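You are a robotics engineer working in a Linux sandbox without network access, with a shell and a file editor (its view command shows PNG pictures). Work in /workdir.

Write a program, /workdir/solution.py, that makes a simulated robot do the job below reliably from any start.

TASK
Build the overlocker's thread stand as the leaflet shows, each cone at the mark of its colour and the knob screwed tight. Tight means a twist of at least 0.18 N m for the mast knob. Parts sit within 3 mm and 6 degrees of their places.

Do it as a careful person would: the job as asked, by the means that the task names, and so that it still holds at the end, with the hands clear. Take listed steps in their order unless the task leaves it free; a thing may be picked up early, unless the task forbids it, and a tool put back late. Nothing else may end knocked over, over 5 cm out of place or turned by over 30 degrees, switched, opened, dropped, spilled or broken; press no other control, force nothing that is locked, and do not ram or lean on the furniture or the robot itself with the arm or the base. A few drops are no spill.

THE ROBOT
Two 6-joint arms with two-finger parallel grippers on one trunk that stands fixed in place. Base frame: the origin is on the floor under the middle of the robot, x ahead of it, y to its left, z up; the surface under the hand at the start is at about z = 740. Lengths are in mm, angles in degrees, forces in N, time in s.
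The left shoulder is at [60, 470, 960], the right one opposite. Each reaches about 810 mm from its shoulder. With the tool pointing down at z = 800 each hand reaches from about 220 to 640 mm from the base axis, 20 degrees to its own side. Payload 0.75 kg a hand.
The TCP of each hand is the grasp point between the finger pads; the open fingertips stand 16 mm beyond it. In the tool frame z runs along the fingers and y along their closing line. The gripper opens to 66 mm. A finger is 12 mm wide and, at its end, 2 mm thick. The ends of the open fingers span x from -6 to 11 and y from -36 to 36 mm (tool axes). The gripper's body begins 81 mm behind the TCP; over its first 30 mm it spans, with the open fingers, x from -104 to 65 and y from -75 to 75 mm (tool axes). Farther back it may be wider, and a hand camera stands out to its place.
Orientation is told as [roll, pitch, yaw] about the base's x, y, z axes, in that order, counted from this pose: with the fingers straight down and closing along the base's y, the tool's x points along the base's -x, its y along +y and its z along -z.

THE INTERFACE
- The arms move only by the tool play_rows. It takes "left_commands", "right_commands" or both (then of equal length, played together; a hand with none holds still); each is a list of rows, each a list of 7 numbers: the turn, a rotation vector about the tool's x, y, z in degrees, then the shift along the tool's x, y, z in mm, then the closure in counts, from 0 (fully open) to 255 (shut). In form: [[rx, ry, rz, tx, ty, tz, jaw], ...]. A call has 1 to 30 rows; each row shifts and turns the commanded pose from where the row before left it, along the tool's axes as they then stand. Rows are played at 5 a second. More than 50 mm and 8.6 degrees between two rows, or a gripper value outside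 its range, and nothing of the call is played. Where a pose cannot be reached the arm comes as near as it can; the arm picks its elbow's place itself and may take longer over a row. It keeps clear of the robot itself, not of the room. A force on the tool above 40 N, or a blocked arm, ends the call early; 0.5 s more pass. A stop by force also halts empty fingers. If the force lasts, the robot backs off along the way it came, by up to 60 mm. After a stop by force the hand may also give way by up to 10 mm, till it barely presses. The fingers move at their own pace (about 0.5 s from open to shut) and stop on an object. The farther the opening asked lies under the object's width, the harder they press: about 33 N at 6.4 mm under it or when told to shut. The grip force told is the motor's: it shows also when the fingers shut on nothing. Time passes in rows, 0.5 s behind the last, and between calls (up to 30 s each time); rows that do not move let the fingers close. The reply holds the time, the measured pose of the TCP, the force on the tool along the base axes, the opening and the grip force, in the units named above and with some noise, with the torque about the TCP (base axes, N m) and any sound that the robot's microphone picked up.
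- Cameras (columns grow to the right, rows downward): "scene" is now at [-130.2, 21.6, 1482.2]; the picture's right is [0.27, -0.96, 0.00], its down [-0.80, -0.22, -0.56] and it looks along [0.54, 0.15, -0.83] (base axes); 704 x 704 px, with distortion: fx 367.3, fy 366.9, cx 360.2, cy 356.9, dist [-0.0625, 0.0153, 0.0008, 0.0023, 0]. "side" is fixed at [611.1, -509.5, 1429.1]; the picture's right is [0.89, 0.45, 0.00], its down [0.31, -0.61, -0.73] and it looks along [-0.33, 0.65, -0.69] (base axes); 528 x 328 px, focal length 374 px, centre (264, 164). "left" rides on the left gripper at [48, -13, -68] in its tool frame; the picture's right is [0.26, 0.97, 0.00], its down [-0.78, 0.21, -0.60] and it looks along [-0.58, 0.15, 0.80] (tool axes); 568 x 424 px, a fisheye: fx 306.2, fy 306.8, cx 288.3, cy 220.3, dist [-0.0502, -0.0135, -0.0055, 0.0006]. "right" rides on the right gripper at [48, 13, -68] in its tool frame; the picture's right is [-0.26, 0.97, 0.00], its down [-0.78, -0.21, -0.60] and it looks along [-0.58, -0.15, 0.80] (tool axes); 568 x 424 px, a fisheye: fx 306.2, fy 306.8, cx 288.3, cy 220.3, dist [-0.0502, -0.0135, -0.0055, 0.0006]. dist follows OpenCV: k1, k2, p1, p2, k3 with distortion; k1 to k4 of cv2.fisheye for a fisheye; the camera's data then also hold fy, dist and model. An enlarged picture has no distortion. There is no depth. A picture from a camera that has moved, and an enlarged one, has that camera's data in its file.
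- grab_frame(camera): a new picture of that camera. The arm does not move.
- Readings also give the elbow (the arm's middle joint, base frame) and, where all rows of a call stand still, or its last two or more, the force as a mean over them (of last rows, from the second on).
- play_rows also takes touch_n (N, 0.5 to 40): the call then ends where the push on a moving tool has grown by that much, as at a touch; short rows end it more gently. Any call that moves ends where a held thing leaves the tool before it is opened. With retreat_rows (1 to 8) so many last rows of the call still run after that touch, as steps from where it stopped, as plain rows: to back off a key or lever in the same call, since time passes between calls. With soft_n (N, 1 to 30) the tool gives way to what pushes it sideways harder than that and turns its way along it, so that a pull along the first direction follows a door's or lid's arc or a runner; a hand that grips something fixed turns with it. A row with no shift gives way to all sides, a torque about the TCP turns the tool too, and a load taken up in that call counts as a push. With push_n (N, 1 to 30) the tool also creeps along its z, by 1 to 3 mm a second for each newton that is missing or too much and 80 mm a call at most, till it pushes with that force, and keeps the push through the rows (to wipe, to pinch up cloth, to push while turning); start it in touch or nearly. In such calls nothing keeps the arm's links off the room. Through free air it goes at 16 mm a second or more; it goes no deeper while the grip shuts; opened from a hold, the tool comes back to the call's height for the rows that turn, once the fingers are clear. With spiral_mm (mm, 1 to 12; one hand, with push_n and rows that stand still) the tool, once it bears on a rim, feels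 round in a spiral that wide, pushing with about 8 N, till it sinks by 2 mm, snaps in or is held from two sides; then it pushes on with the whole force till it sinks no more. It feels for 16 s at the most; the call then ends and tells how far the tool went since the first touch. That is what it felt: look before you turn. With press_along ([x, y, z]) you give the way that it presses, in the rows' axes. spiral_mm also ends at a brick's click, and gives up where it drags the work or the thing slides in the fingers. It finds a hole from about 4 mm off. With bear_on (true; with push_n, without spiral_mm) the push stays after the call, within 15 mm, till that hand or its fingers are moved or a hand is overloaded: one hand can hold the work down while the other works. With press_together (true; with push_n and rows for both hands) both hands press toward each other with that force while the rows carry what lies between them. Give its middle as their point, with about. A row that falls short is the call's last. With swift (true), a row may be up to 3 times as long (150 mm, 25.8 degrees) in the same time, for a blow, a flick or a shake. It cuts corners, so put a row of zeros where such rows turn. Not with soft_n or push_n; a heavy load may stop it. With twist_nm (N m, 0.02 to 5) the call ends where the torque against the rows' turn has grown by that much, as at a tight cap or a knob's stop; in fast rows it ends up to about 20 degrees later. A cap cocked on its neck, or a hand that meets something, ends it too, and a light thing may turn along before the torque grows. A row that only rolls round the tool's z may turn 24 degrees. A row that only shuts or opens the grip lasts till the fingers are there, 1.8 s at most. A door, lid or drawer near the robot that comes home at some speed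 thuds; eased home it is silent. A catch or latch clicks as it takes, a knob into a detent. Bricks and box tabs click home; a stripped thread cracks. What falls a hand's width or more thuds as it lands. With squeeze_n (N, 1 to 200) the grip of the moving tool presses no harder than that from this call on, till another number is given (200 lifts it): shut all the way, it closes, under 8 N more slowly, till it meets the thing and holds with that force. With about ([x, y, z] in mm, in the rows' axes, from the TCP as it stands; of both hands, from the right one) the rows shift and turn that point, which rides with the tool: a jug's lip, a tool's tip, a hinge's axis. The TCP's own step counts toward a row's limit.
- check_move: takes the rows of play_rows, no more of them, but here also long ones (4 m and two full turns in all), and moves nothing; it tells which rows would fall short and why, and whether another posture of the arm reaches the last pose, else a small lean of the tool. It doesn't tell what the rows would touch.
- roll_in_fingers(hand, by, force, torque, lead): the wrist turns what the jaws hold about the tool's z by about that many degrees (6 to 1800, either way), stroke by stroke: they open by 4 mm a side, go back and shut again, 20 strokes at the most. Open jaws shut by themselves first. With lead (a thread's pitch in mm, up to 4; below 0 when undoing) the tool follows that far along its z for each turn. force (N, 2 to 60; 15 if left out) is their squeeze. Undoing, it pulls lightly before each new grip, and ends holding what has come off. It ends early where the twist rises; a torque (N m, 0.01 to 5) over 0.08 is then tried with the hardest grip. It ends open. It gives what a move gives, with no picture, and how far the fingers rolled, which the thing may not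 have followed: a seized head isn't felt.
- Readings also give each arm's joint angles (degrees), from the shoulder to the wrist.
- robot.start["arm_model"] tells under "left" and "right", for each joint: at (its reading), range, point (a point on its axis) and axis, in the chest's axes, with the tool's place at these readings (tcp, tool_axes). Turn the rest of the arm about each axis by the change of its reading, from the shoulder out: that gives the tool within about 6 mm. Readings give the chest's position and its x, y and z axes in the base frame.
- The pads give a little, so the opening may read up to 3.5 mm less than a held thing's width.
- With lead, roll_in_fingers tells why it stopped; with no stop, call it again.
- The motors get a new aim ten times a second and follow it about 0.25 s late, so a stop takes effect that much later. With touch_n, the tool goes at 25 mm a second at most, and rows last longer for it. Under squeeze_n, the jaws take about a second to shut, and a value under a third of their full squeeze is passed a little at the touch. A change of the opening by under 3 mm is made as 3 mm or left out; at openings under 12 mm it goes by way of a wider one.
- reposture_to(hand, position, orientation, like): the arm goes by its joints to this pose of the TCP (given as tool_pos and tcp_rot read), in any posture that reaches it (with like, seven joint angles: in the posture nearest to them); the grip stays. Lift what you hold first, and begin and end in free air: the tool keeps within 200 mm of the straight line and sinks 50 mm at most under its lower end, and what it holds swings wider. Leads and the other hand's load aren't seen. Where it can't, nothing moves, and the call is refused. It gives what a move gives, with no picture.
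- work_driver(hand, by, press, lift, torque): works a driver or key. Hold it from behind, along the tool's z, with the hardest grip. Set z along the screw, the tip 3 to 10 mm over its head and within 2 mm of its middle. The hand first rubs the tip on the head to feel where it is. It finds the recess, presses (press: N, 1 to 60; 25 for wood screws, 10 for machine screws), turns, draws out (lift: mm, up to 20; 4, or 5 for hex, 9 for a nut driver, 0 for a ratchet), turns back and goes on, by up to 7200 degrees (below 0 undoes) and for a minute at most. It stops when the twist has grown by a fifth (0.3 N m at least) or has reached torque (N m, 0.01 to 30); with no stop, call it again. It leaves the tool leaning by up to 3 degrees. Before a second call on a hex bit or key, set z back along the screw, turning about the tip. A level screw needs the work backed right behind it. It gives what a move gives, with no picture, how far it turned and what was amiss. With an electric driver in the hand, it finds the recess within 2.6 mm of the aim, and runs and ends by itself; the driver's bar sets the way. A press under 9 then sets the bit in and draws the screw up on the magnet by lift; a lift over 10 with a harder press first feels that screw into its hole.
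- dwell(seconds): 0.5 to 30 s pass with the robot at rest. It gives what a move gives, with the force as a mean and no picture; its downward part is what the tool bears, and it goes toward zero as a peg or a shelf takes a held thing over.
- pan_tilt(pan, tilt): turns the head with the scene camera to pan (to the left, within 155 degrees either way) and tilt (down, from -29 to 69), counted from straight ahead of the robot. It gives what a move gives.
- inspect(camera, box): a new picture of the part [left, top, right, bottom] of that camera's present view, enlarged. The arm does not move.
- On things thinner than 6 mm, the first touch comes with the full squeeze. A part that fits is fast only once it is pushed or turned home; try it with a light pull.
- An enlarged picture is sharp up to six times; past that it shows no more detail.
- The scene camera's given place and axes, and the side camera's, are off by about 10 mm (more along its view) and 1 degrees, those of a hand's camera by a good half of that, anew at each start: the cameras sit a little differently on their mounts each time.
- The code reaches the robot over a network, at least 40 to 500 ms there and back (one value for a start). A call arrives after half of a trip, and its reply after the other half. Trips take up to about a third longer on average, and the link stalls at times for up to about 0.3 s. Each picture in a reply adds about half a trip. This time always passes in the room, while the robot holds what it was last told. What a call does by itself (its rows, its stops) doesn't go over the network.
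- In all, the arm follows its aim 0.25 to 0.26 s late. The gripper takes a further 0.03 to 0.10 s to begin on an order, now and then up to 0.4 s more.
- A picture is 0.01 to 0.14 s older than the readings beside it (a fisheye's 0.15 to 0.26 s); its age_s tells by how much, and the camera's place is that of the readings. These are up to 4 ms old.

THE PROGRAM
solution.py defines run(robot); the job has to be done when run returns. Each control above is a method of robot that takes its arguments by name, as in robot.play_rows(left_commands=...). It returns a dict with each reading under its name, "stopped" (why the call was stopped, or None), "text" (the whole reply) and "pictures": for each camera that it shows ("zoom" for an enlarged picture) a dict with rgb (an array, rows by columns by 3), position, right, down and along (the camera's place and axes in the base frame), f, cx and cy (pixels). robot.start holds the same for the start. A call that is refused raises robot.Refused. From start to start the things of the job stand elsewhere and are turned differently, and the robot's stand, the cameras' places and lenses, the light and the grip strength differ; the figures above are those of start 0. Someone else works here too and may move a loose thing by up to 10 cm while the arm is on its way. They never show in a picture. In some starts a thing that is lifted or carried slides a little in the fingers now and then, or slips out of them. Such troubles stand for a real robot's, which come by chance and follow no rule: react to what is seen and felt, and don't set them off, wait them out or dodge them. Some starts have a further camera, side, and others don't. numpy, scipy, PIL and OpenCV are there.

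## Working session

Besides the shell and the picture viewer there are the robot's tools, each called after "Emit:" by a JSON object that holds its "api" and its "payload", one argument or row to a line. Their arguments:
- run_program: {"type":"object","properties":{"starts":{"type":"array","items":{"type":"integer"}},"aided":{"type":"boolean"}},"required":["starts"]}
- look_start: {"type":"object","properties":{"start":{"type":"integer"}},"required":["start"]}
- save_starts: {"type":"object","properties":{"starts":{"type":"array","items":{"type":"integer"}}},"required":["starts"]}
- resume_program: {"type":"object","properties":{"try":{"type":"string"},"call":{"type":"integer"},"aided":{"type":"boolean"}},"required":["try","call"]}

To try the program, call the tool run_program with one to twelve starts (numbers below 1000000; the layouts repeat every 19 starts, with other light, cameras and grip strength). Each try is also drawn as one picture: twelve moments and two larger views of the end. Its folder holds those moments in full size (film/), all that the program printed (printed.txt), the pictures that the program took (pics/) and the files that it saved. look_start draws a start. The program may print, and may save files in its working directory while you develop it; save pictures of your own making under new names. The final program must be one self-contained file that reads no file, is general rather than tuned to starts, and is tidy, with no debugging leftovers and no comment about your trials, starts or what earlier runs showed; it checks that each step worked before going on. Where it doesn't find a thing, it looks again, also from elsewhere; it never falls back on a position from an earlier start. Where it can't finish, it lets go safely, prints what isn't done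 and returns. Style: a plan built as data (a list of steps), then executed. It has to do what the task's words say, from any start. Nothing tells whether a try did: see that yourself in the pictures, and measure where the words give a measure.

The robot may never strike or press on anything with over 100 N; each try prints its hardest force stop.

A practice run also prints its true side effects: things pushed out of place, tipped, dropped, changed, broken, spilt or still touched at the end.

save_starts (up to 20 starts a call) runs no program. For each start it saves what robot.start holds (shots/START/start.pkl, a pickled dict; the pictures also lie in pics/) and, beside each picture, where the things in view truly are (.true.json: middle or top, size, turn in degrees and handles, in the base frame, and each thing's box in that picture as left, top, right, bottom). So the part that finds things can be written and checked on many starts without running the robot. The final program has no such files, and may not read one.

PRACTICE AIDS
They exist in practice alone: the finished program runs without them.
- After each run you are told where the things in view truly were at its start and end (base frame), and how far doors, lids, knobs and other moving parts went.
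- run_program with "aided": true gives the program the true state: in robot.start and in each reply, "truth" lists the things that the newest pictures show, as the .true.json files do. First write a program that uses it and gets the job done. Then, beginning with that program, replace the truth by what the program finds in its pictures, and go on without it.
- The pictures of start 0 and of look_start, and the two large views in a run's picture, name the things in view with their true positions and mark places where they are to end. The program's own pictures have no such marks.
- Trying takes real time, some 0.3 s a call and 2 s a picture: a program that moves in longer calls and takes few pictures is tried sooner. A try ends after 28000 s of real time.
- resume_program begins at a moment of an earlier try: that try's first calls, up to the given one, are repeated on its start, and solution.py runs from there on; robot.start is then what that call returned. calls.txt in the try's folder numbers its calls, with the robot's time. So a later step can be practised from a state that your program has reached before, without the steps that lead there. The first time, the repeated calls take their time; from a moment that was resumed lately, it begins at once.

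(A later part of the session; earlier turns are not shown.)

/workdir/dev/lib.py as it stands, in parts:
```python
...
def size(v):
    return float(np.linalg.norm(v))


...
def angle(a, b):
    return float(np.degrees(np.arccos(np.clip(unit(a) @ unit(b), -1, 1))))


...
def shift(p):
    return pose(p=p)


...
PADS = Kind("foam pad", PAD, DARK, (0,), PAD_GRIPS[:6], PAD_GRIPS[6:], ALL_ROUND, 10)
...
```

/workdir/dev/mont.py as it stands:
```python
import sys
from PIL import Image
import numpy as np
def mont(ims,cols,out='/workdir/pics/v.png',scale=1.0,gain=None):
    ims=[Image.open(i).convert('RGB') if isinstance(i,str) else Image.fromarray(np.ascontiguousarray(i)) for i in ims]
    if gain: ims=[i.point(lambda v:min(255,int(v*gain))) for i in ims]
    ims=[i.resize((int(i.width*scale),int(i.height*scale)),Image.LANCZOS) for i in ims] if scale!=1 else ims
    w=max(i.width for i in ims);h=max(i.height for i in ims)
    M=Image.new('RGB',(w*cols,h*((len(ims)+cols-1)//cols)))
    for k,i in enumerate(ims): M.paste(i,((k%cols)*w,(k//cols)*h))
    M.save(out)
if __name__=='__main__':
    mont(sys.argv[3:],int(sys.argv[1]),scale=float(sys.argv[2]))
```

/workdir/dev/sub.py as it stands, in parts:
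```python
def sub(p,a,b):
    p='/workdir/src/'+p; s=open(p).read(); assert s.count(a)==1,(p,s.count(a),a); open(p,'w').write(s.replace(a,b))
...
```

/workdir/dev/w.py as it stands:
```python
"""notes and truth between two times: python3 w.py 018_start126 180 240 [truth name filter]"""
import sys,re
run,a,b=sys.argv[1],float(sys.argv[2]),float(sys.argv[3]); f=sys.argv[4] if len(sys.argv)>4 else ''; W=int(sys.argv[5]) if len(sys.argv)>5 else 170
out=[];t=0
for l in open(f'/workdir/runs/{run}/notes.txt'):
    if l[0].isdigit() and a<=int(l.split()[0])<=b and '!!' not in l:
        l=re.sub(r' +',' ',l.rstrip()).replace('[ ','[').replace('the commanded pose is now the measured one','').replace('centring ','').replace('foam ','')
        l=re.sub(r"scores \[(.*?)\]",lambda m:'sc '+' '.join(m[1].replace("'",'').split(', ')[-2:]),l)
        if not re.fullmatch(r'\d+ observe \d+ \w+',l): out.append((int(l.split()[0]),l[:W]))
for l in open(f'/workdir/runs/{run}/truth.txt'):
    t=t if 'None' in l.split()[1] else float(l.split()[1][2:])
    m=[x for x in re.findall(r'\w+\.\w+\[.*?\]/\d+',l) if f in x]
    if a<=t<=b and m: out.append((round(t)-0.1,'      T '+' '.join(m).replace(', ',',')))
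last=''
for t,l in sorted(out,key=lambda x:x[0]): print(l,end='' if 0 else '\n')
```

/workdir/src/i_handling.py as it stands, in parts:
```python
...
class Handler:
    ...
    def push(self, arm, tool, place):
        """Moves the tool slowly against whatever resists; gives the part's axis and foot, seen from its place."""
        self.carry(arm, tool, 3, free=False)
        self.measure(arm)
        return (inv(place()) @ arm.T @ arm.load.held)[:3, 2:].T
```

```bash
cd /workdir; cat src/i_handling.py
```

```text
# ---------------------------------------------------------------- handling the parts

BACK = 70.0
FINGERTIPS = np.array([3.5, 0, 12])

# How a part may have moved in the fingers: turned by an angle, sunk by a length, and shifted within a reach.
SLIPS = [*product(both(5), [0], [5]), *product(both(10, 20, 32), [0], [11]), *product([0], (20, 38), [11])]


@dataclass
class Hold:
    """A way for a hand to be on a part: the tool's pose in the part's frame, and the opening to get there."""

    cost: float
    grip: np.ndarray = None
    opening: float = OPEN


def opening_for(kind, grip, play=10):
    return min(OPEN, kind.width(inv(grip)) + play)


def fit_held(view, arm, part):
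    """Fits a part in the hand, if need be as turned or slid in the fingers; and how far that is to be believed.

    Once it has been measured, a part is likelier to turn on the pads or slide along its axis than to move across.
    """
    tool, shape = arm.T, part.kind.outline_in_hand(part.held, arm.width)
    pivot, expected = tool @ shift(FINGERTIPS), tool @ part.held
    askew = 0.2 if isinstance(part.shape, Prism) else 0.7
    spread = (askew, 3, askew, 0.4, askew, 2) if part.measured else (0.7, 0.7, 0.7, 1.5, 0.7, 1.5)
    seen = fit([view], shape, expected, spread, 12, pivot @ pose(rot(heading(part.held[2::-2, 2]) * Y)), 0.7)
    sightings = [(merit(seen) + 0.06, seen)]
    for turn, sunk, reach in SLIPS:
        guess = shift(-sunk * Z) @ turned(expected, rot(turn * tool[:3, 1]), pivot[:3, 3])
        shifts = grid(span(reach, 1), (0,), span(reach, 1)) @ tool[:3, :3].T
        seen = fit([view], shape, best_shift(view, shape, guess, shifts, 2.5).T, (2, 6, 2, 3, 1, 3), 12, pivot, 0.7)
        sightings.append((merit(seen) - 0.005 * size(gap(inv(pivot) @ expected, inv(pivot) @ seen.T)), seen))
        if max(belief for belief, _ in sightings) > {PADS: 0.66, MASTS: 0.92}.get(part.kind, 0.8):
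            break
    return max(sightings, key=lambda sighting: sighting[0])


def best_hold(scene, arm, part, T, grip, rise, taking=False):
    """The best turn of a grip about the axis of a part at T, from where it is to go up by rise."""
    steps = [shift(-back * Z) for back in (0, 12, 24, 45, BACK)[:5 if taking else 3]]
    options = []
    for turn in part.kind.turns:
        turned_grip = pose(rot(turn * Z)) @ grip
        tool = T @ turned_grip
        if tool[2, 2] < 0.05 and abs(tool[2, 1]) < 0.45:
            poses = [tool @ step for step in steps] + [shift(share * rise * Z) @ tool for share in (0.2, 0.5, 1)]
            qs = [arm.ik(poses[k]) for k in (0, len(steps) - 1, -1)]
            if all(q is not None for q in qs) and np.ptp(qs, axis=0).max() < 60:
                jinx = sum(8 * np.exp(-(size(gap(tool, other)) / 25) ** 2) for other in part.failed if taking)
                options.append((max(strain(arm, q) for q in qs) + 3 * abs(tool[2, 1]) + jinx, turned_grip, poses))
    best, things = Hold(np.inf), scene.things(part)
    floor = -10 if part.holder else min(0, room(as_balls(at(T, part.shape.hull)), scene.ground())) + 0.2
    for play, risk in ((18, 0), (10, 7)) if taking else ((10, 0),):
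        opening = opening_for(part.kind, grip, play)
        gripper = gripper_balls(opening)
        for cost, turned_grip, poses in sorted(options, key=lambda option: option[0]):
            if cost + risk + 14 / FAR >= best.cost:
                break
            balls = np.array([np.c_[at(each, gripper[:, :3]), gripper[:, 3]] for each in poses])
            free = room(balls, things).min()
            if free > 2 and cost + risk + 14 / free < best.cost and room(balls[0], scene.ground()) > floor:
                best = Hold(cost + risk + 14 / free, turned_grip, opening)
    return best


def carry_plan(scene, arms, part, T, goal, rise, spare=()):
    """The cost, the arm and the hold by which a part at T best gets to the goal in one go; or None."""
    plans = []
    for arm, (rank, grip) in product(arms, enumerate([*part.kind.grips, *spare])):
        cost = 0.15 * rank
        if not plans or cost < min(plans, key=lambda plan: plan[0])[0]:
            take = best_hold(scene, arm, part, T, grip, 35, True)
            if take.grip is not None:
                cost += take.cost + best_hold(scene, arm, part, goal, grip, rise).cost
                if cost < np.inf:
                    plans.append((cost, arm, take))
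    return min(plans, key=lambda plan: plan[0], default=None)


def ways_out(scene, part):
    """The shifts along the ground that would give a part more room, or tip the bar off its edge; best first."""
    skin, things = as_balls(at(part.T, part.shape.skin)), scene.things(part) + [(BASE, scene.stand)]
    least = min(0, room(skin, things + scene.ground())) - 1
    tipping = part.T[:3, 2] * (part.kind is BARS)

    def gain(way):
        moved = np.array([skin + np.r_[share * way + Z, 0] for share in (0, 0.3, 0.6, 1)])
        before, after = room(moved[[0, -1], :, None], things).mean(1)
        passable = room(moved, things + scene.ground()).min() > least and on_table(scene, part.middle + way)
        return after - before - size(way) / 30 + min(abs(way @ tipping), 25) if passable else 0

    ways = [(gain(way), way) for length in (12, 25, 40, 60) for way in length * ring(24, -7.5) @ scene.stand[:3, :3].T]
    return [way for gain, way in sorted(ways, key=lambda found: -found[0]) if gain > 0]


def drag_plan(scene, arms, part):
    """The arm, the hold of its shut fingers on top of a part, and the shift by which to drag it; or None."""
    depth = (part.shape.distance(at(inv(part.T), part.middle + np.outer(range(60), Z))) < 0).sum()
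    gripper, things = gripper_balls(0), scene.things(part) + scene.ground()
    for way in ways_out(scene, part)[:12]:
        plans = []
        for arm, yaw, tilt in product(arms, range(0, 360, 30), both(20, 40)):
            tool = pose(rot(yaw * Z), part.middle) @ grip(depth + 1, 0, tilt)
            qs = [arm.ik(each) for each in (tool, tool @ shift(-BACK * Z), shift(way - 5 * Z) @ tool)]
            if all(q is not None for q in qs) and np.ptp(qs, axis=0).max() < 60:
                free = room(np.array([arm.balls(q, gripper) for q in qs]), things).min()
                if free > 3:
                    plans.append((strain(arm, qs[0]) + abs(tilt) / 30 + 14 / free, arm, inv(part.T) @ tool))
        if plans:
            cost, arm, tool = min(plans, key=lambda plan: plan[0])
            return arm, Hold(cost, tool, 0), way
    return None


def free_spots(scene, part, near):
    """Places on the bare board or table with room for a part, the handiest first."""
    radius = part.shape.half.max()
    spots = at(scene.stand, grid(np.arange(-195, 150, 15), span(520, 15), (0,)))
    spots[:, 2] = ground_level(scene, spots)
    rims = spots[:, None] + (radius + 2) * ring(12)
    spots = spots[(np.ptp(ground_level(scene, rims), axis=1) == 0) & on_table(scene, spots)
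                  & (spots[:, 2] < scene.stand[2, 3] - 5)]
    column = np.c_[np.outer((5, 25, 60, 90), Z), np.full(4, radius)]
    free = room(as_balls(spots)[:, None] + column, scene.things(part))
    return spots[free > 12][np.argsort(near(spots[free > 12]) + 300 / free[free > 12])]


class Handler:
    """Takes parts up, carries them, and puts them down or into their places."""

    def __init__(self, cell):
        self.cell, self.scene, self.arms = cell, cell.scene, cell.arms

    def plan(self, part, goal, rise):
        """The arm and the hold for the next leg, and its end if that is not the goal; empty if none will do."""
        direct = carry_plan(self.scene, self.arms, part, part.T, goal, rise)
        best = (*direct, None) if direct else (np.inf,)
        if best[0] > 9:
            for via in self.stopovers(part, goal):
                first = carry_plan(self.scene, self.arms, part, part.T, via, 35, part.kind.spare)
                cost = max(first[0], self.onward_cost(part, via, goal, rise)) + 3 if first else np.inf
                if cost < best[0]:
                    best = (cost, *first[1:], via)
                    if cost < 11:
                        break
        return best[1:]

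    def onward_cost(self, part, T, goal, rise):
        """The cost of getting a part from T to the goal, or else of standing it upright where it lies."""
        direct = carry_plan(self.scene, self.arms, part, T, goal, rise)
        if direct or T[2, 2] > 0.7 or part.kind is MASTS:
            return direct[0] if direct else np.inf
        upright = laid(self.scene, part.shape, np.eye(3), at(T, part.shape.middle))
        righting = carry_plan(self.scene, self.arms, part, T, upright, 35, part.kind.spare)
        return righting[0] + 4 if righting else np.inf

    def stopovers(self, part, goal):
        """Poses in which a part may be put down on its way, to be taken anew."""
        giver, taker = [min(self.arms, key=lambda arm: size(point - arm.shoulder)) for point in (part.middle, goal[:3, 3])]

        def near(spots):
            reaches = [np.linalg.norm((spots - arm.shoulder)[:, :2], axis=1) for arm in (giver, taker)]
            return np.maximum(np.max(reaches, axis=0), 420) + 0.1 * np.linalg.norm(spots - part.middle, axis=1)

        if isinstance(part.shape, Prism):
            yield from (T for T in on_rests(self.scene, part.kind) if vacant(self.scene, part.shape, T))
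        chosen = []
        for spot in free_spots(self.scene, part, near):
            if all(size(spot - other) > 35 for other in chosen) and len(chosen) < 10:
                inward = rot((heading(taker.shoulder - spot) + both(50, 100)[len(chosen) % 5]) * Z)
                chosen.append(spot)
                for lean in part.kind.leans[:1 + (angle(part.T[:3, 2], Z) > 45 and part.kind is not BARS)]:
                    yield laid(self.scene, part.shape, inward @ rot(lean * Y), spot)

    def reach(self, arm, part, hold):
        """Brings the fingers to their hold on a part; False if it turns out to lie otherwise than planned."""
        planned = part.T @ hold.grip
        part.failed += (planned,)
        self.cell.move(arm, arm.ik(planned @ shift(-BACK * Z), care=0), OPEN)
        arm.rest()
        self.cell.observe(arm, part)
        tool = part.T @ hold.grip
        change = gap(planned, tool)
        if size(change[:3]) > 7 or size(change[3:]) > 6:
            part.failed = part.failed[:-1]
            return False
        balls = np.array([arm.balls(arm.ik(tool @ shift(-back * Z), care=0), gripper_balls(hold.opening))
                          for back in (0, 15, 35)])
        if not part.sure or room(balls, self.scene.things(part)).min() < -1:
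            return False
        arm.rest(hold.opening)
        self.carry(arm, tool @ shift(-14 * Z), 20)
        arm.settle(tool @ shift(-10 * Z), 1.5, 2, slack=2)
        self.carry(arm, tool, 5)
        if arm.settle(tool, 1.5, 2) > 4:
            raise Setback(f"the fingers did not get to the {part.kind.name}")
        return True

    def drag(self, part):
        """Drags a part that cannot be taken up towards open ground, under the tips of the shut fingers."""
        plan = drag_plan(self.scene, self.arms, part)
        if not plan:
            part.sure = 1
            raise Setback("there is no way to carry it")
        arm, hold, way = plan
        if self.reach(arm, part, hold):
            pressed = shift(-5.5 * Z) @ part.T @ hold.grip
            part.T, part.sure = shift(way) @ part.T, 1
            self.carry(arm, pressed, 3, free=False)
            self.carry(arm, shift(way) @ pressed, 5, free=False)
            self.withdraw(arm)

    def take(self, arm, part, squeeze):
        """Shuts the fingers on a part, which centres it between them."""
        arm.rest(0, 7, squeeze_n=squeeze)
        kind, held = part.kind, inv(arm.T) @ part.T
        if not 0.58 * kind.width(held) < arm.width < kind.width(held) + 4:
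            part.sure = 0
            raise Setback(f"the fingers missed the {kind.name}")
        between_fingers = at(held, at(inv(held), FINGERTIPS)[2] * Z)
        if isinstance(part.shape, Prism):
            face = held[:3, np.abs(held[1, :3]).argmax()]
            held = turned(held, swing(face, np.sign(face[1]) * Y), between_fingers)
        part.held, part.measured = shift(-between_fingers[1] * Y) @ held, False
        part.holder, arm.load = arm, part

    def carry(self, arm, tool, step, free=True):
        """Moves the tool straight; only a move through free air tells of the joints' friction."""
        if arm.slide(tool, step, learn=free):
            raise Setback(f"the {arm.side} arm was stopped")

    def holds(self, arm):
        """Whether the arm still has its load; if not, the part counts as lost."""
        part = arm.load
        if part and arm.width < 0.45 * part.kind.width(part.held):
            self.let_go(arm)
            part.sure = 0
        return arm.load is not None

    def let_go(self, arm):
        part = arm.load
        part.T, part.holder, arm.load = arm.T @ part.held, None, None

    def measure(self, arm):
        """Measures how the part sits in the hand, and improves the calibration on the stand."""
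        part = arm.load
        view = self.cell.picture(arm)
        self.cell.mask(arm, view, part)
        belief, seen = fit_held(view, arm, part)
        if belief < 0.4 or not self.holds(arm):
            raise Setback(f"the {part.kind.name} does not show in the hand")
        part.held, part.measured = inv(arm.T) @ seen.T, True
        self.cell.sight_stand(arm, view)
        return view

    def lined_up(self, arm, goal):
        """The tool's pose that has the part at the goal, with the least turn."""
        part = arm.load
        now = arm.T @ part.held
        R = swing(now[:3, 2], goal[:3, 2]) @ now[:3, :3]
        if isinstance(part.shape, Prism):
            period = 360 / len(part.kind.turns)
            R = rot(-wrap(heading(goal[:3, :3].T @ R[:, 0]), period) * goal[:3, 2]) @ R
        return pose(R, goal[:3, 3]) @ inv(part.held)

    def hover(self, arm, place, rise):
        """Carries the part to rise over its place, and measures it there."""
        part = arm.load
        for _ in range(3):
            held = part.held
            hold = best_hold(self.scene, arm, part, place(), inv(held), rise)
            if hold.grip is None:
                raise Setback(f"the {part.kind.name} sits badly in the hand")
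            self.cell.move(arm, arm.ik(shift(rise * Z) @ place() @ hold.grip))
            arm.rest()
            self.measure(arm)
            change = gap(held, part.held)
            if size(change[:3]) < 6 and size(change[3:]) < 6:
                return

    def set_down(self, arm, T):
        """Puts the part down on the table in this pose."""
        local = inv(self.scene.stand) @ T
        self.hover(arm, lambda: self.scene.stand @ local, 35)
        self.seat(arm, self.lined_up(arm, self.scene.stand @ local))
        self.release(arm)

    def put_away(self, arm):
        """Puts the part back where it lay, or on a free spot, if need be turned as the hand can manage."""
        part = arm.load
        now = arm.T @ part.held
        spots = [part.T, *self.stopovers(part, now)]
        spots += [laid(self.scene, part.shape, R, at(T, part.shape.middle))
                  for R in (now[:3, :3], tool_turn(0) @ part.held[:3, :3]) for T in spots]
        for T in spots:
            if best_hold(self.scene, arm, part, T, inv(part.held), 35).grip is not None:
                with suppress(Setback):
                    return self.set_down(arm, T)
                if not self.holds(arm):
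                    return
        raise Setback(f"there is no place to put the {part.kind.name} down")

    def seat(self, arm, tool):
        """Lowers the load, the last of the way slowly, until it or the hand comes to the ground."""
        free = room(arm.balls(arm.ik(tool, care=0), gripper_balls(arm.width)), self.scene.ground())
        tool = shift(-min(free, 1.5) * Z) @ tool
        if arm.T[2, 3] > tool[2, 3] + 13:
            self.carry(arm, shift(9.5 * Z) @ tool, 12)
        arm.slide(tool, 4, learn=False)

    def release(self, arm):
        part = arm.load
        arm.rest(opening_for(part.kind, inv(part.held)), 2)
        self.let_go(arm)
        self.withdraw(arm)

    def lower_until_touch(self, arm):
        path = arm.straight(shift((self.scene.stand[2, 3] + TABLE_TOP - arm.T[2, 3]) * Z) @ arm.T, 4)
        if path:
            arm.follow(path, learn=False, touch_n=8)

    def back_off(self, arm):
        """Opens an empty hand and draws it back, if it is close to anything."""
        balls = arm.balls(arm.joints, gripper_balls(arm.width))
        if room(balls, self.scene.things() + self.scene.ground()) < 20:
            arm.rest(max(arm.opening, min(OPEN, arm.width + 12)), 2)
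            self.withdraw(arm)

    def withdraw(self, arm):
        tool = arm.T
        for back, step in ((20, 8), (BACK, 25), (45, 25)):
            if arm.ik(tool @ shift(-back * Z)) is not None and gap(tool, arm.T)[5] > 10 - back:
                arm.slide(tool @ shift(-back * Z), step, learn=False)

    def mate(self, arm, place, depth, test):
        """Lowers the part test mm into its place, which is depth deep, trying anew where it catches."""
        part = arm.load
        self.hover(arm, place, depth + 14)
        before = part.held
        for offset in [np.zeros(3)] * 2 + list(1.3 * ring(6)[[0, 3, 1, 4, 2, 5]]) + list(2.4 * ring(6)):
            if size(gap(before, part.held)[:3]) > 12:
                raise Setback(f"the {part.kind.name} has turned in the hand")
            tool = shift(offset) @ self.lined_up(arm, place())
            self.carry(arm, shift((depth + 7) * Z) @ tool, 6)
            self.carry(arm, shift((depth + 4) * Z) @ tool, 6)
            if arm.settle(shift((depth + 3) * Z) @ tool, 0.8, 3, part.held[:3, 3], slack=3) > 4:
                raise Setback(f"the {arm.side} arm is held up")
            axis, foot = self.push(arm, shift((depth - test) * Z) @ tool, place)
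            if part.kind is PADS and depth - 5 < foot[2] < depth - 2.7 and size(foot[:2]) < 2:
                axis, foot = self.push(arm, shift((depth - test - 6) * Z) @ tool, place)
            if foot[2] < depth - test + 3 and size(foot[:2]) < 5 and angle(axis, Z) < 12:
                return
            self.carry(arm, shift((depth + 12 - foot[2]) * Z) @ arm.T, 8, free=False)
            arm.rest()
            self.measure(arm)
        raise Setback(f"the {part.kind.name} does not go in")

    def push(self, arm, tool, place):
        """Moves the tool slowly against whatever resists; gives the part's axis and foot, seen from its place."""
        self.carry(arm, tool, 3, free=False)
        self.measure(arm)
        return (inv(place()) @ arm.T @ arm.load.held)[:3, 2:].T
```

```bash
cd /workdir/dev; python3 w.py 029_start187 225 460 pad | cut -c1-220 | head -150
```

```text
225 sight 30 pad 0.91/67 [0.5 -0.1 0. -0.6 -0.1 0.5]
225 confirm True pad
225 STEP 2 call 114
225 PLAN pad -48.00 left from [44. -232. -10.] tilt 20 [-5. 3. 17.] 66 None
233 observe 31 left target [0.5 -0.4 0.1 -1. 1.5 1.1]
237 slide 20 by 53 err [-1.7 0.2 -0.8] q [1 -3 7 0 -5 0] F [-11 13 4]
238 slide 30 by 4 err [-0.1 0. -0.2] q [1 2 -3 -1 4 0] F [-15 19 4]
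240 slide 5 by 10 err [-0.3 0.1 -0.8] q [1 1 -1 -2 1 1] F [-15 19 4]
      T foa.pad[450,-28,754]/0
242 picked True pad w 47.20 grip 5.80
      T foa.pad[449,-29,786]/0
244 slide 12 by 35 err [-0.9 -1.1 -2.5] q [0 2 0 4 -3 -3] F [0 1 -8]
      T foa.pad[408,157,853]/1
      T foa.pad[407,156,852]/1
252 measure 32 pad w 43.20 moved [0.1 -0.1 0. 0.4 0.3 1.6] sc 0.82/55 0.86/140 stand 0.86/140 [0.3 -0. 0. ] at [-0.1 -49.6 84.1]
      T foa.pad[407,156,846]/1
254 slide 6 by 7 err [0.4 -0.7 0.6] q [-1 -1 -1 4 -1 -3] F [4 -3 5]
      T foa.pad[406,156,843]/1
255 slide 6 by 4 err [-0.4 -1.1 0.1] q [1 0 -1 1 0 0] F [4 -3 5]
      T foa.pad[406,157,841]/1
256 slide 30 by 2 err [-0.4 -0.1 -0.6] q [0 0 2 1 -1 -1] F [4 -5 5]
      T foa.pad[406,157,829]/0
      T foa.pad[406,157,828]/0
259 slide 3 by 10 err [0.1 0.2 -1.2] q [0 1 0 -1 0 3] F [-5 5 2]
259 measure 33 pad w 51.20 moved [-0.1 0.2 -0. 0.6 0.1 -0.9] sc 0.91/55 0.89/124 stand 0.89/124 [0.2 0.3 -0.4] at [-0.6 -48. 61.3]
      T foa.pad[407,157,775]/0
262 slide 12 by 53 err [0.5 0. 0.2] q [0 2 -3 -1 3 -1] F [4 -4 5]
      T foa.pad[407,157,768]/0
264 slide 4 by 10 err [0.6 0.2 1.9] q [0 -2 0 -1 1 2] F [5 -5 9]
      T foa.pad[407,157,767]/0
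266 slide 8 by 20 err [0.5 0.1 -2.2] q [0 3 -1 -1 -2 3] F [-3 2 -8]
269 sight 34 pad 0.84/67 [0.2 -0.3 0. -0.6 0.2 0.7]
269 confirm True pad
269 STEP 3 call 138
269 PLAN pad -123.00 right from [101. -313. -12.] tilt 30 [-8. 0. 16.] 66 None
282 observe 35 right target [2.6 -0.1 0. -1.7 -1.2 -0.8]
286 slide 20 by 56 err [1.6 0.7 3. ] q [0 -1 -4 -2 2 0] F [3 5 5]
287 slide 30 by 7 err [-0.7 -0.9 -1.5] q [-1 1 0 2 1 0] F [-2 -1 5]
288 slide 5 by 9 err [-0.4 -0.5 -0.3] q [0 0 0 2 1 0] F [-16 -13 6]
      T foa.pad[507,-109,752]/17
290 picked True pad w 47.20 grip 5.60
      T foa.pad[508,-108,786]/17
292 slide 12 by 35 err [1.1 0.1 -1.4] q [-1 0 3 -1 -8 0] F [6 6 -8]
      T foa.pad[429,28,876]/37
      T foa.pad[407,85,850]/7
      T foa.pad[409,85,850]/7
      T foa.pad[408,85,848]/7
304 measure 36 pad w 42.00 moved [-0.4 -0.2 0.4 -0.1 -0.1 3.3] sc 0.81/57 0.77/62 stand 0.77/62 [-1.9 -3.1 -2.1] at [0.5 -123.8 78.5]
      T foa.pad[409,85,846]/6
306 slide 6 by 2 err [1.5 0.7 -0.1] q [0 -1 3 0 -8 -2] F [6 7 3]
      T foa.pad[409,84,845]/6
308 slide 6 by 3 err [1.3 0.4 2.4] q [0 -2 0 -1 -3 0] F [-1 -1 4]
      T foa.pad[406,82,840]/7
309 slide 30 by 4 err [-1.4 -1.3 -2.2] q [0 1 0 -1 5 1] F [-7 -10 3]
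      T foa.pad[407,84,842]/7
310 slide 30 by 3 err [-0.6 0.5 -0. ] q [0 0 1 2 -1 -1] F [15 20 -4]
312 slide 30 by 1 err [0.3 0.3 0.4] q [0 0 0 -1 -1 3] F [-8 -11 2]
      T foa.pad[407,84,836]/7
314 slide 3 by 11 err [0.1 0.7 4.6] q [0 -4 1 3 0 -1] F [7 7 10]
314 measure 37 pad w 41.80 moved [0.4 9.1 -2.3 -0.5 0.2 -0. ] sc 0.79/57 0.73/62 stand 0.88/52 [-0.3 0.9 -1.5] at [-0.5 -124.3 65.5]
      T foa.pad[407,84,836]/11 foa.pad[407,328,767]/0
      T foa.pad[407,84,836]/12
316 slide 3 by 10 err [-0.3 2. 9.1] q [0 -7 -2 3 3 -1] F [-16 -21 9]
316 measure 38 pad w 40.50 moved [-0.3 -5.9 0.5 -1.2 0.1 -0.5] sc 0.75/56 0.76/62 stand 0.76/62 [-1.9 -1.7 -1.9] at [-0.7 -124.2 63.9]
      T foa.pad[407,85,835]/20
318 STOP right stopped in row 4 (right hand): the force on the tool passed its limit at 40 N (the readings are from after the stop); 
318 slide 12 by 55 err [-0.3 0.5 54.7] q [-5 -66 34 21 5 -10] F [14 16 5]
318 PRINT pad: the right arm was stopped
      T foa.pad[407,84,834]/21
      T foa.pad[407,84,835]/21
      T foa.pad[409,86,872]/20
322 slide 12 by 21 err [1.2 1. 16.7] q [0 -21 12 1 -11 -2] F [4 7 -7]
      T foa.pad[408,86,869]/20
      T foa.pad[481,-50,817]/59
      T foa.pad[507,-108,792]/39
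      T foa.pad[507,-109,792]/39
335 measure 39 pad w 52.00 moved [-1.8 -22.2 -1.3 -0.1 0.3 -3.3] sc 0.48/56 0.48/58 stand 0.00/0 [0. 0. 0.] at [96.4 -315.4 23.1]
      T foa.pad[506,-109,789]/17
      T foa.pad[506,-110,788]/17
339 measure 40 pad w 52.00 moved [-0.1 -0.3 -0.1 0. 0. -0. ] sc 0.91/53 0.00/0 stand 0.00/0 [0. 0. 0.] at [97. -316.1 18.7]
      T foa.pad[505,-109,765]/17
342 slide 12 by 26 err [0.8 -0.4 2.9] q [-1 -3 0 2 2 -3] F [-9 -10 4]
      T foa.pad[505,-109,753]/17
344 slide 4 by 12 err [0.2 -0.3 -0.2] q [-1 0 0 1 0 -1] F [-11 -15 7]
      T foa.pad[505,-108,753]/18
347 slide 8 by 20 err [-0.2 0.5 -2.6] q [0 4 -2 0 -1 1] F [14 14 -9]
349 PLAN pad -123.00 right from [99. -314. -12.] tilt 30 [-8. -2. 16.] 66 None
352 observe 41 right target [-0.2 0.9 0. -1. -0.6 -0. ]
356 slide 20 by 52 err [-1.4 -0.6 -0.1] q [1 -2 4 -1 -1 0] F [-15 -14 4]
357 slide 30 by 4 err [-0.1 -0.2 -1.3] q [0 2 -1 -1 0 -1] F [-16 -13 5]
359 slide 5 by 9 err [-0.4 0.4 0.1] q [1 1 -1 -2 2 5] F [-16 -13 5]
      T foa.pad[506,-107,753]/18
361 picked True pad w 46.20 grip 6.60
      T foa.pad[507,-107,784]/18
363 slide 12 by 35 err [1. 0.2 -3.3] q [0 5 -4 0 -1 0] F [7 7 -7]
      T foa.pad[427,31,879]/34
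      T foa.pad[408,85,853]/2
      T foa.pad[408,87,854]/1
375 measure 42 pad w 43.20 moved [-0.3 -0. -0. 1.6 -0.2 1.3] sc 0.86/56 0.74/58 stand 0.89/47 [-0.3 -1.8 -1.2] at [0.7 -121.2 84.2]
      T foa.pad[409,85,848]/1
377 slide 6 by 7 err [1.3 1.3 1.2] q [-1 0 0 4 -5 -6] F [4 5 6]
      T foa.pad[409,83,843]/2
378 slide 6 by 5 err [1.5 -0.1 -0.3] q [-1 2 -3 -1 1 1] F [-1 -1 4]
      T foa.pad[407,82,840]/2
380 slide 30 by 2 err [-0.2 -1. -2.1] q [-1 1 3 2 -1 1] F [13 15 -5]
      T foa.pad[407,83,841]/2
381 slide 30 by 2 err [-0.2 -0.9 -1.5] q [0 0 3 1 -1 -2] F [2 2 -8]
      T foa.pad[407,83,842]/2
383 slide 30 by 2 err [0.1 -0.3 -0.5] q [0 0 1 1 0 -2] F [-13 -16 -2]
      T foa.pad[408,84,837]/2
384 slide 3 by 10 err [0.7 1.1 6. ] q [0 -2 -6 -1 6 4] F [1 0 7]
384 measure 43 pad w 43.20 moved [-0.2 -0.2 -0. -0.1 -0. 0.1] sc 0.91/56 0.74/62 stand 0.90/50 [-0.2 0.3 -1.5] at [0.5 -123.3 67. ]
      T foa.pad[408,86,837]/17
      T foa.pad[408,86,836]/18
387 slide 3 by 11 err [0.9 2.9 10.5] q [0 -5 -8 0 5 4] F [-4 -5 8]
387 measure 44 pad w 43.20 moved [0.2 -8. -0.1 -2.2 -0.1 0.2] sc 0.82/56 0.76/62 stand 0.76/62 [-1.9 -2. -1.7] at [0.1 -123. 64.4]
      T foa.pad[405,90,805]/90
390 slide 12 by 58 err [-2.4 6.1 6.8] q [5 -2 -7 0 1 4] F [4 8 4]
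      T foa.pad[404,89,794]/90
393 slide 4 by 18 err [-3.2 4.9 4.3] q [4 0 -6 2 4 0] F [-2 1 6]
      T foa.pad[409,90,789]/90
396 slide 8 by 20 err [-0. 0.7 -2.4] q [0 6 -8 -5 5 7] F [15 18 -8]
399 sight 45 pad 0.17/66 [0.1 -0.1 -0. -1. -0.2 0.1]
411 sight 46 pad 0.27/64 [-0.2 0.2 0. 2.1 -0.1 -0.2]
418 sight 47 pad 0.33/66 [-0.3 0. 0. 2. 1.2 -0.5]
418 confirm False pad
```

```bash
cd /workdir/dev; ls ../runs/029_start187/ov | head -60 | tr '\n' ' '; cat t47.py
```

```text
014.pkl 015.pkl 016.pkl 017.pkl 018.pkl 019.pkl 020.pkl 021.pkl 022.pkl 023.pkl 023_target.jpg 024.pkl 024_held.jpg 025.pkl 025_held.jpg 026.pkl 026_placed.jpg 027.pkl 027_target.jpg 028.pkl 028_held.jpg 029.pkl 029_held.jpg 030.pkl 030_placed.jpg 031.pkl 031_target.jpg 032.pkl 032_held.jpg 033.pkl 033_held.jpg 034.pkl 034_placed.jpg 035.pkl 035_target.jpg 036.pkl 036_held.jpg 037.pkl 037_held.jpg 038.pkl 038_held.jpg 039.pkl 039_held.jpg 040.pkl 040_held.jpg 041.pkl 041_target.jpg 042.pkl 042_held.jpg 043.pkl 043_held.jpg 044.pkl 044_held.jpg 045.pkl 045_placed.jpg 046.pkl 046_placed.jpg 047.pkl 047_placed.jpg 048.pkl import re,glob,numpy as np,sys
rows=[]
for d in sorted(sum((glob.glob('/workdir/runs/'+p+'*') for p in sys.argv[1:]),[])):
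    run=d.split('/')[-1]; cur=None
    for l in open(d+'/notes.txt'):
        m=re.match(r'\d+ PLAN foam pad (\S+) (\w+) from \[.*?\] tilt (\d+) \[ *(\S+) +(\S+) +(\S+)\] \d+ (None)?',l)
        if m: cur=dict(run=run,y=float(m[1]),side=m[2],tilt=int(m[3]),off=float(m[4]),direct=bool(m[7]),z=[],w=0,at=[],ok=0); rows.append(cur)
        elif ' PLAN ' in l: cur=None
        if cur is None: continue
        m=re.match(r'\d+ measure \d+ foam pad w (\S+) .* at \[(.*?)\]',l)
        if m:
            p=np.array(m[2].split(),float); cur['w']=cur['w'] or float(m[1])
            if 55<p[2]<71.5: cur['at'].append(p-[0,cur['y'],0])
        if 'confirm True' in l: cur['ok']=1
R=[r for r in rows if r['at']]
for key,f in (('side',lambda r:r['side']),('w',lambda r:int(r['w']//2*2)),('tilt',lambda r:(r['side'],r['tilt']))):
    for v in sorted({f(r) for r in R}):
        S=[r for r in R if f(r)==v]; n=np.array([len(r['at']) for r in S])
        print(key,v,'n',len(S),'first-try',round(np.mean((n==1)&[r['ok'] for r in S]),2),'mean tries',n.mean().round(1),'failed',sum(not r['ok'] for r in S),'z of success',np.round(np.mean([r['at'][-1][2] for r in S if r['ok']] or [0]),1))
for s in('left','right'):
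    A=np.array([r['at'][-1] for r in R if r['ok'] and r['side']==s]); print(s,'success at',A.mean(0).round(1),A.std(0).round(1))
for r in R:
    if len(r['at'])>1 or not r['ok']: print(r['run'][-3:],r['side'],r['tilt'],r['w'],r['ok'],*[str(a.round(1)).replace('  ',' ') for a in r['at']])
```

```bash
cd /workdir; cat src/h_cell.py
```

```text
# ---------------------------------------------------------------- looking and moving

OVERHEAD = 905.0
PATIENCE = 36
SAG = np.array([0.3, 0.3, 0.3, 1.2, 1.2, 1.2])
SIDES = {"left": 1, "right": -1}
SURVEY = ((-140, 0), (-110, -290), (30, -330), (-90, 260), (30, 300), (-70, 460), (150, 430),
          (-170, -180), (-60, -470), (40, 0), (150, -400), (-190, 380))


class Cell:
    """The robot at the table: it moves its arms clear of things and keeps the scene up to date."""

    def __init__(self, robot):
        self.robot = robot
        self.arms = [Arm(robot, side) for side in SIDES]
        self.whites = {}
        self.scene = self.calibration = None

    def park(self, arm):
        place = arm.shoulder + [270, -20 * SIDES[arm.side], 110]
        goal = arm.ik(pose(tool_turn(0), place))
        if np.abs(goal - arm.joints).max() > 3:
            self.travel(arm, goal)

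    def travel(self, arm, goal, opening=None):
        if arm.lost:
            arm.find_aim()
        stops = route(self.scene, arm, goal) if self.scene else [goal]
        path = [q for a, b in zip([arm.joints] + stops, stops) for q in arm.sweep(a, b)]
        if arm.follow(path, opening, learn=False):
            raise Setback(f"the {arm.side} arm was stopped on its way")

    def move(self, arm, goal, opening=None):
        """Takes an arm to a posture, with the other one out of its way."""
        self.park(self.arms[arm is self.arms[0]])
        self.travel(arm, goal, opening)

    def picture(self, arm):
        """A picture from a hand's camera, in its true place."""
        view = View(self.robot.grab_frame(camera=arm.side)["pictures"][arm.side], arm.correction)
        arm.q = arm.ik(view.told @ inv(arm.told_mount), care=0)
        return view

    def mask(self, arm, view, but=None):
        """Notes in a view what the fingers, the platform and the other parts hide."""
        view.uncover()
        for side in (1, -1):
            view.cover(at(arm.T, finger_points(arm.width, side)), 0, int(view.f[0] / 80))
        if but is not None and but.holder:
            return
        if arm.load:
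            view.cover(at(arm.T @ arm.load.held, arm.load.shape.hull), 0, 8)
        edge = PLATFORM.middle + PLATFORM.half * [1, 0, 1]
        for y in span(560, 80):
            view.cover(edge + grid((-150, -50, 0), (y - 40, y, y + 40), (-30, 0)), size(edge + y * Y - view.eye) - 40)
        for part in self.scene.known(but):
            if part.sure:
                view.cover(at(part.T, part.shape.hull))

    def stand_shape(self, eye):
        return stand_outline(eye, self.scene.colours, self.scene.slid)

    def find_stand(self):
        """Looks for the stand with the head, turning it until the stand shows."""
        found = find_stand(View(self.robot.start["pictures"]["scene"]))
        for pan in (20, 0, 40, -20):
            if found:
                break
            for arm in self.arms:
                self.park(arm)
            self.robot.pan_tilt(pan=pan, tilt=52)
            found = find_stand(View(self.robot.grab_frame(camera="scene")["pictures"]["scene"]))
        if not found:
            raise Setback("the stand is not in sight")
        self.calibration = Calibration(self.arms, found[0])
        self.scene = Scene(self.calibration.stand, found[1])

    def sight_fingers(self, arm):
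        """Measures where a hand's camera sits, from the fingers in its picture."""
        view = self.picture(arm)
        view.T = arm.mount

        def shape(_):
            return finger_outline(arm.width)

        rough = best_shift(view, shape, np.eye(4), grid(span(13.5, 1.5), span(12, 1.5), span(18, 2)))
        seen = fit([view], shape, rough.T, (0.6, 0.6, 0.6, 4, 4, 4), 5, view.T)
        if seen.good(0.7, 30):
            self.calibration.add(arm, None, inv(seen.T) @ view.T, seen.information)
        return seen.good(0.7, 30)

    def sight_stand(self, arm, view, doubt=1.0):
        """Improves the calibration from the stand in a hand's picture, and sets the scene as it shows there."""
        self.scene.move_to(self.calibration.stand)
        self.mask(arm, view)
        T = self.scene.stand
        if doubt > 10:
            found = find_stand(view)
            T = found[0] if found else best_shift(view, self.stand_shape, T, grid(*[span(40, 2)] * 2, (0,)), 3).T
        spread = min(doubt, 8) * np.array([0.25, 0.25, 0.35, 1, 1, 1])
        seen = fit([view], self.stand_shape, T, 3 * spread, 3 + 1.4 * min(doubt, 8), view.T)
        if doubt <= 1 and seen.score < 0.75 and self.base_has_slid(view, seen.score):
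            seen = fit([view], self.stand_shape, T, 3 * spread, 4.4, view.T)
        if not (seen.good(0.6, 70) or doubt <= 1 and seen.good(0.78)):
            return False
        camera = inv(seen.T) @ view.T
        self.calibration.add(arm, arm.q, camera, seen.information)
        view.T = arm.correction @ view.told
        rest = gap(inv(self.calibration.stand) @ view.T, camera)
        rest = np.linalg.solve(seen.information + np.diag(1 / SAG ** 2), seen.information @ rest)
        self.scene.move_to(view.T @ nudge(-rest) @ inv(view.T) @ self.calibration.stand)
        if self.whites.get(arm) is None:
            self.whites[arm] = white_of(view, self.scene.stand)
        return True

    def base_has_slid(self, view, score):
        """Notes the base's new place if it fits a view far better there than the stand did, with this score."""
        def shape(eye):
            return base_outline(eye, self.scene.colours)

        scene, shifts = self.scene, grid(span(12, 1.5), span(12, 1.5), (0,))
        rough = max((best_shift(view, shape, scene.base @ pose(rot(turn * Z)), shifts) for turn in span(6, 1.5)), key=merit)
        seen = fit([view], shape, rough.T, (0.3, 0.3, 2, 3, 3, 1.5), 5)
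        way = gap(scene.base, seen.T) * (0, 0, 1, 1, 1, 0)
        slid = seen.good(max(0.75, score + 0.15), 60) and size(way * (0, 0, 2.5, 1, 1, 0)) > 2.5
        if slid:
            scene.slid = scene.slid @ nudge(way)
            for part in scene.parts:
                if part.placed:
                    part.T = scene.base @ inv(scene.base @ nudge(-way)) @ part.T
        return slid

    def calibrate(self, arm, count):
        """Looks at the fingers and the stand from several postures, until the arm is calibrated."""
        tried, fingers, sightings = [], 0, 0
        while (sightings < count or fingers < 2) and len(tried) < count + 5:
            target = at(self.scene.stand, (-20, 0 if arm.side == "left" else -80, 0))
            goal = vantage(self.scene, arm, target, 290 if arm.side == "left" else 380, tried, OVERHEAD)
            if goal is None:
                break
            tried.append(goal)
            self.move(arm, goal, (44, OPEN)[fingers > 0])
            arm.rest()
            if fingers < 2:
                fingers += self.sight_fingers(arm)
            sightings += self.sight_stand(arm, self.picture(arm), (40, 6, 3)[min(sightings, 2)])
        if sightings < 2 or not fingers:
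            raise Setback(f"the {arm.side} hand's camera could not be calibrated")

    def prepare(self, kinds):
        """Finds the stand and calibrates both arms on it; the parts of these kinds are then to be found."""
        for attempts_left in (2, 1, 0):
            try:
                self.find_stand()
                for arm, count in zip(self.arms, (6, 3)):
                    self.calibrate(arm, count)
                self.scene.parts = [Part(kind) for kind in kinds]
                return
            except Setback:
                if not attempts_left:
                    raise

    def observe(self, arm, target=None):
        """Takes a picture and brings the places of the loose parts up to date with it."""
        scene, view = self.scene, self.picture(arm)
        self.sight_stand(arm, view)
        for part in scene.known():
            if not part.placed and size(part.middle - view.eye) < SIGHT:
                self.follow_part(arm, view, part, part is target)
        for kind in dict.fromkeys(part.kind for part in scene.parts):
            missing = [part for part in scene.parts if part.kind is kind and not part.sure]
            if missing:
                self.mask(arm, view)
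                for _, seen in zip(missing, search(scene, view, self.whites[arm], kind)):
                    middle = at(seen.T, kind.shape.middle)
                    part = min((part for part in missing if not part.sure),
                               key=lambda part: np.inf if part.T is None else size(middle - part.middle))
                    part.T, part.sure = seen.T, 1
        return view

    def follow_part(self, arm, view, part, aimed):
        """Fits a known part anew if enough of it is in sight, and notes if it has gone."""
        self.mask(arm, view, part)
        best = 0
        for loose in (False, True):
            seen = fit_resting(self.scene, view, part.kind, part.T, 5 + 3 * loose, loose)
            if not whole(view, part.kind, seen, 0.35 if aimed else 0.75):
                return
            if part.kind is MASTS:
                other = fit_resting(self.scene, view, MASTS, turned(seen.T, rot(180 * Z), part.middle), 5, loose)
                seen = other if other.good(seen.score + 0.08, 0.8 * seen.count) else seen
            alike = part.sure > 1 and seen.good(0.8) or looks_like(view, self.whites[arm], part.kind, seen.T)
            if seen.good(0.62 if aimed else 0.78) and alike:
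                part.T, part.sure = seen.T, part.sure + 1
                return
            best = max(best, seen.score)
        if aimed or part.sure < 2 or best < 0.5:
            part.sure = 0

    def look_at(self, target, distance, tried):
        """Brings a hand's camera over a point, turned unlike the postures tried; None if none can."""
        for arm in sorted(self.arms, key=lambda arm: size(target - arm.shoulder) - 60 * SIDES[arm.side]):
            goal = vantage(self.scene, arm, target, distance, tried, OVERHEAD)
            if goal is not None:
                tried.append(goal)
                self.move(arm, goal, OPEN)
                arm.rest()
                return arm
        tried.append(self.arms[0].joints)
        return None

    def survey(self, kind):
        """The loose parts of a kind, after looking at and for all parts until each has been seen twice."""
        loose, visits = [part for part in self.scene.parts if not part.placed], defaultdict(list)
        while True:
            ready = [part for part in loose if part.kind is kind and part.sure > 1]
            doubtful = [part for part in loose if part.sure < 2
                        and part.sought < PATIENCE * (2 if part.kind is kind and not ready else 1)]
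            if ready and not doubtful:
                return ready
            if not doubtful:
                raise Setback("it is not to be found")
            key, target = self.next_look(doubtful, visits)
            arm = self.look_at(target, max(210, 290 - 35 * len(visits[key])), visits[key])
            if arm:
                self.observe(arm)
            for part in doubtful:
                part.sought = 0 if part.sure > 1 else part.sought + 1
                if part.sure == 1 and len(visits[part]) > 2:
                    part.T, part.sure, visits[part] = None, 0, []

    def next_look(self, doubtful, visits):
        """The part or the spot on the table that is most worth a look, and its place."""
        known = [part for part in doubtful if part.T is not None]
        wanted = [(part.sure, part, part.middle) for part in known]
        if not all(part.sure for part in doubtful):
            for spot in SURVEY:
                place = at(self.scene.stand, (*spot, BOARD_TOP))
                way = min((size(place - part.middle) for part in known if not part.sure), default=0)
                wanted.append((0.3 + way / 1500, spot, place))
        return min(wanted, key=lambda want: want[0] + 2 * len(visits[want[1]]))[1:]
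```

```bash
cd /workdir/dev; python3 mont.py 2 1 ../runs/029_start187/ov/036_held.jpg ../runs/029_start187/ov/037_held.jpg ../runs/029_start187/ov/043_held.jpg ../runs/029_start187/ov/044_held.jpg
```

```text
(no output)
```

View /workdir/pics/v.png

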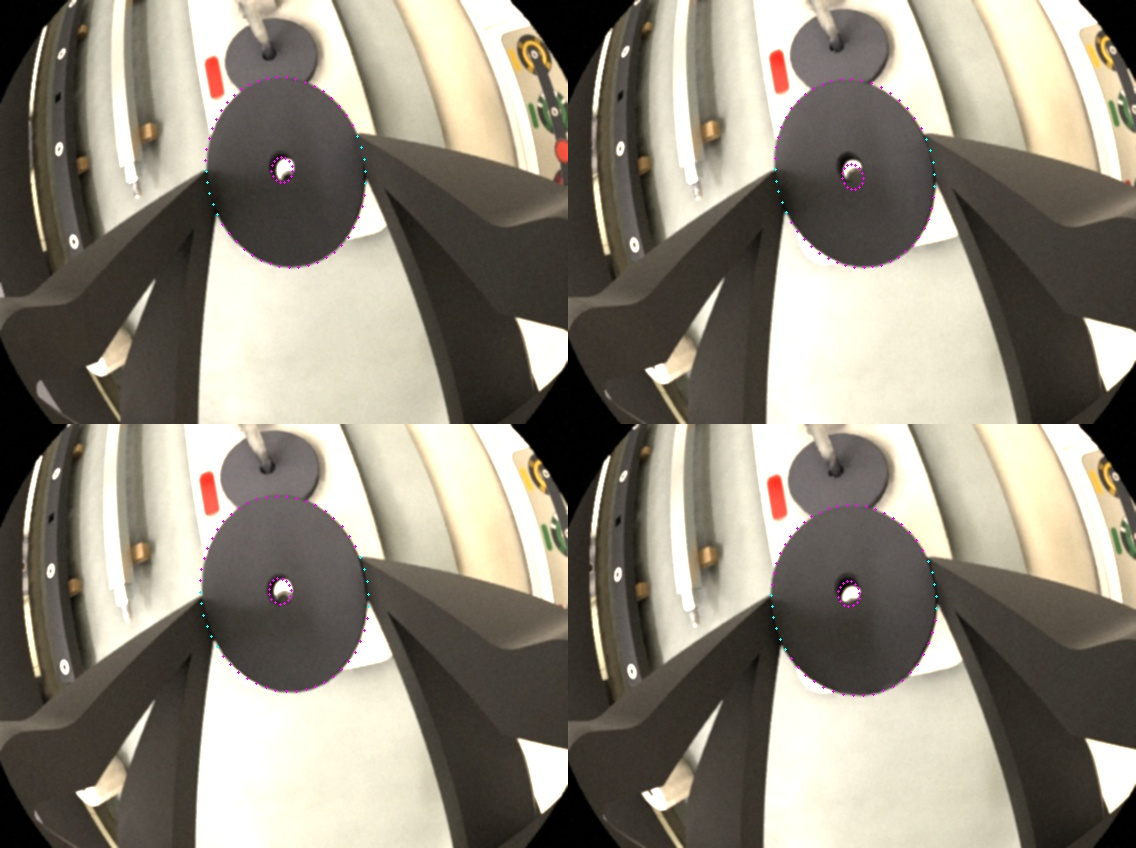

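```bash
cd /workdir/dev; cp -r ../src src_ctx9; python3 - <<'E'
from sub import *
sub('i_handling.py','''            axis, foot = self.push(arm, shift((depth - test) * Z) @ tool, place)
            if part.kind is PADS and depth - 5 < foot[2] < depth - 2.7 and size(foot[:2]) < 2:
                axis, foot = self.push(arm, shift((depth - test - 6) * Z) @ tool, place)
            if foot[2] < depth - test + 3 and size(foot[:2]) < 5 and angle(axis, Z) < 12:
                return
''','''            axis, foot = self.push(arm, shift((depth - test) * Z) @ tool, place)
            if part.kind is PADS and foot[2] + size(foot[:2]) < depth - 2:
                axis, foot = self.push(arm, shift((depth - test - 8) * Z) @ tool, place)
            sunk = depth - foot[2] > (test + 2 if part.kind is PADS else test - 3)
            if sunk and size(foot[:2]) < 5 and angle(axis, Z) < 12:
                return
''')
E
cat sub.py; grep -n "push\|measure" devrun.py | head -20; grep -h "measure.*foam pad" ../runs/029*/notes.txt | awk '{print $NF}' | tr -d ']' | sort -n | awk '$1>50 && $1<72' | tr '\n' ' '
```

```text
def sub(p,a,b):
    p='/workdir/src/'+p; s=open(p).read(); assert s.count(a)==1,(p,s.count(a),a); open(p,'w').write(s.replace(a,b))
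def between(p,a,z,b):
    """replaces from a up to (not including) z"""
    p='/workdir/src/'+p; s=open(p).read(); i=s.index(a); j=s.index(z,i) if z else len(s); open(p,'w').write(s[:i]+b+s[j:])
56.4 56.6 56.6 57.6 57.9 59.1 59.6 59.7 59.9 61.1 61.1 61.2 61.2 61.2 61.3 61.4 61.7 61.8 61.8 62.1 62.1 62.2 62.4 62.4 62.4 62.5 62.5 62.5 62.6 62.6 62.8 62.8 62.9 63.1 63.1 63.2 63.2 63.4 63.8 63.9 63.9 64.4 64.6 65.1 65.3 65.5 65.5 65.9 66.1 66.4 66.5 67.2 67.3 67.3 67.4 67.6 67.9 68.4 68.5 68.8 69.2 69.3 69.8 70.1 
```

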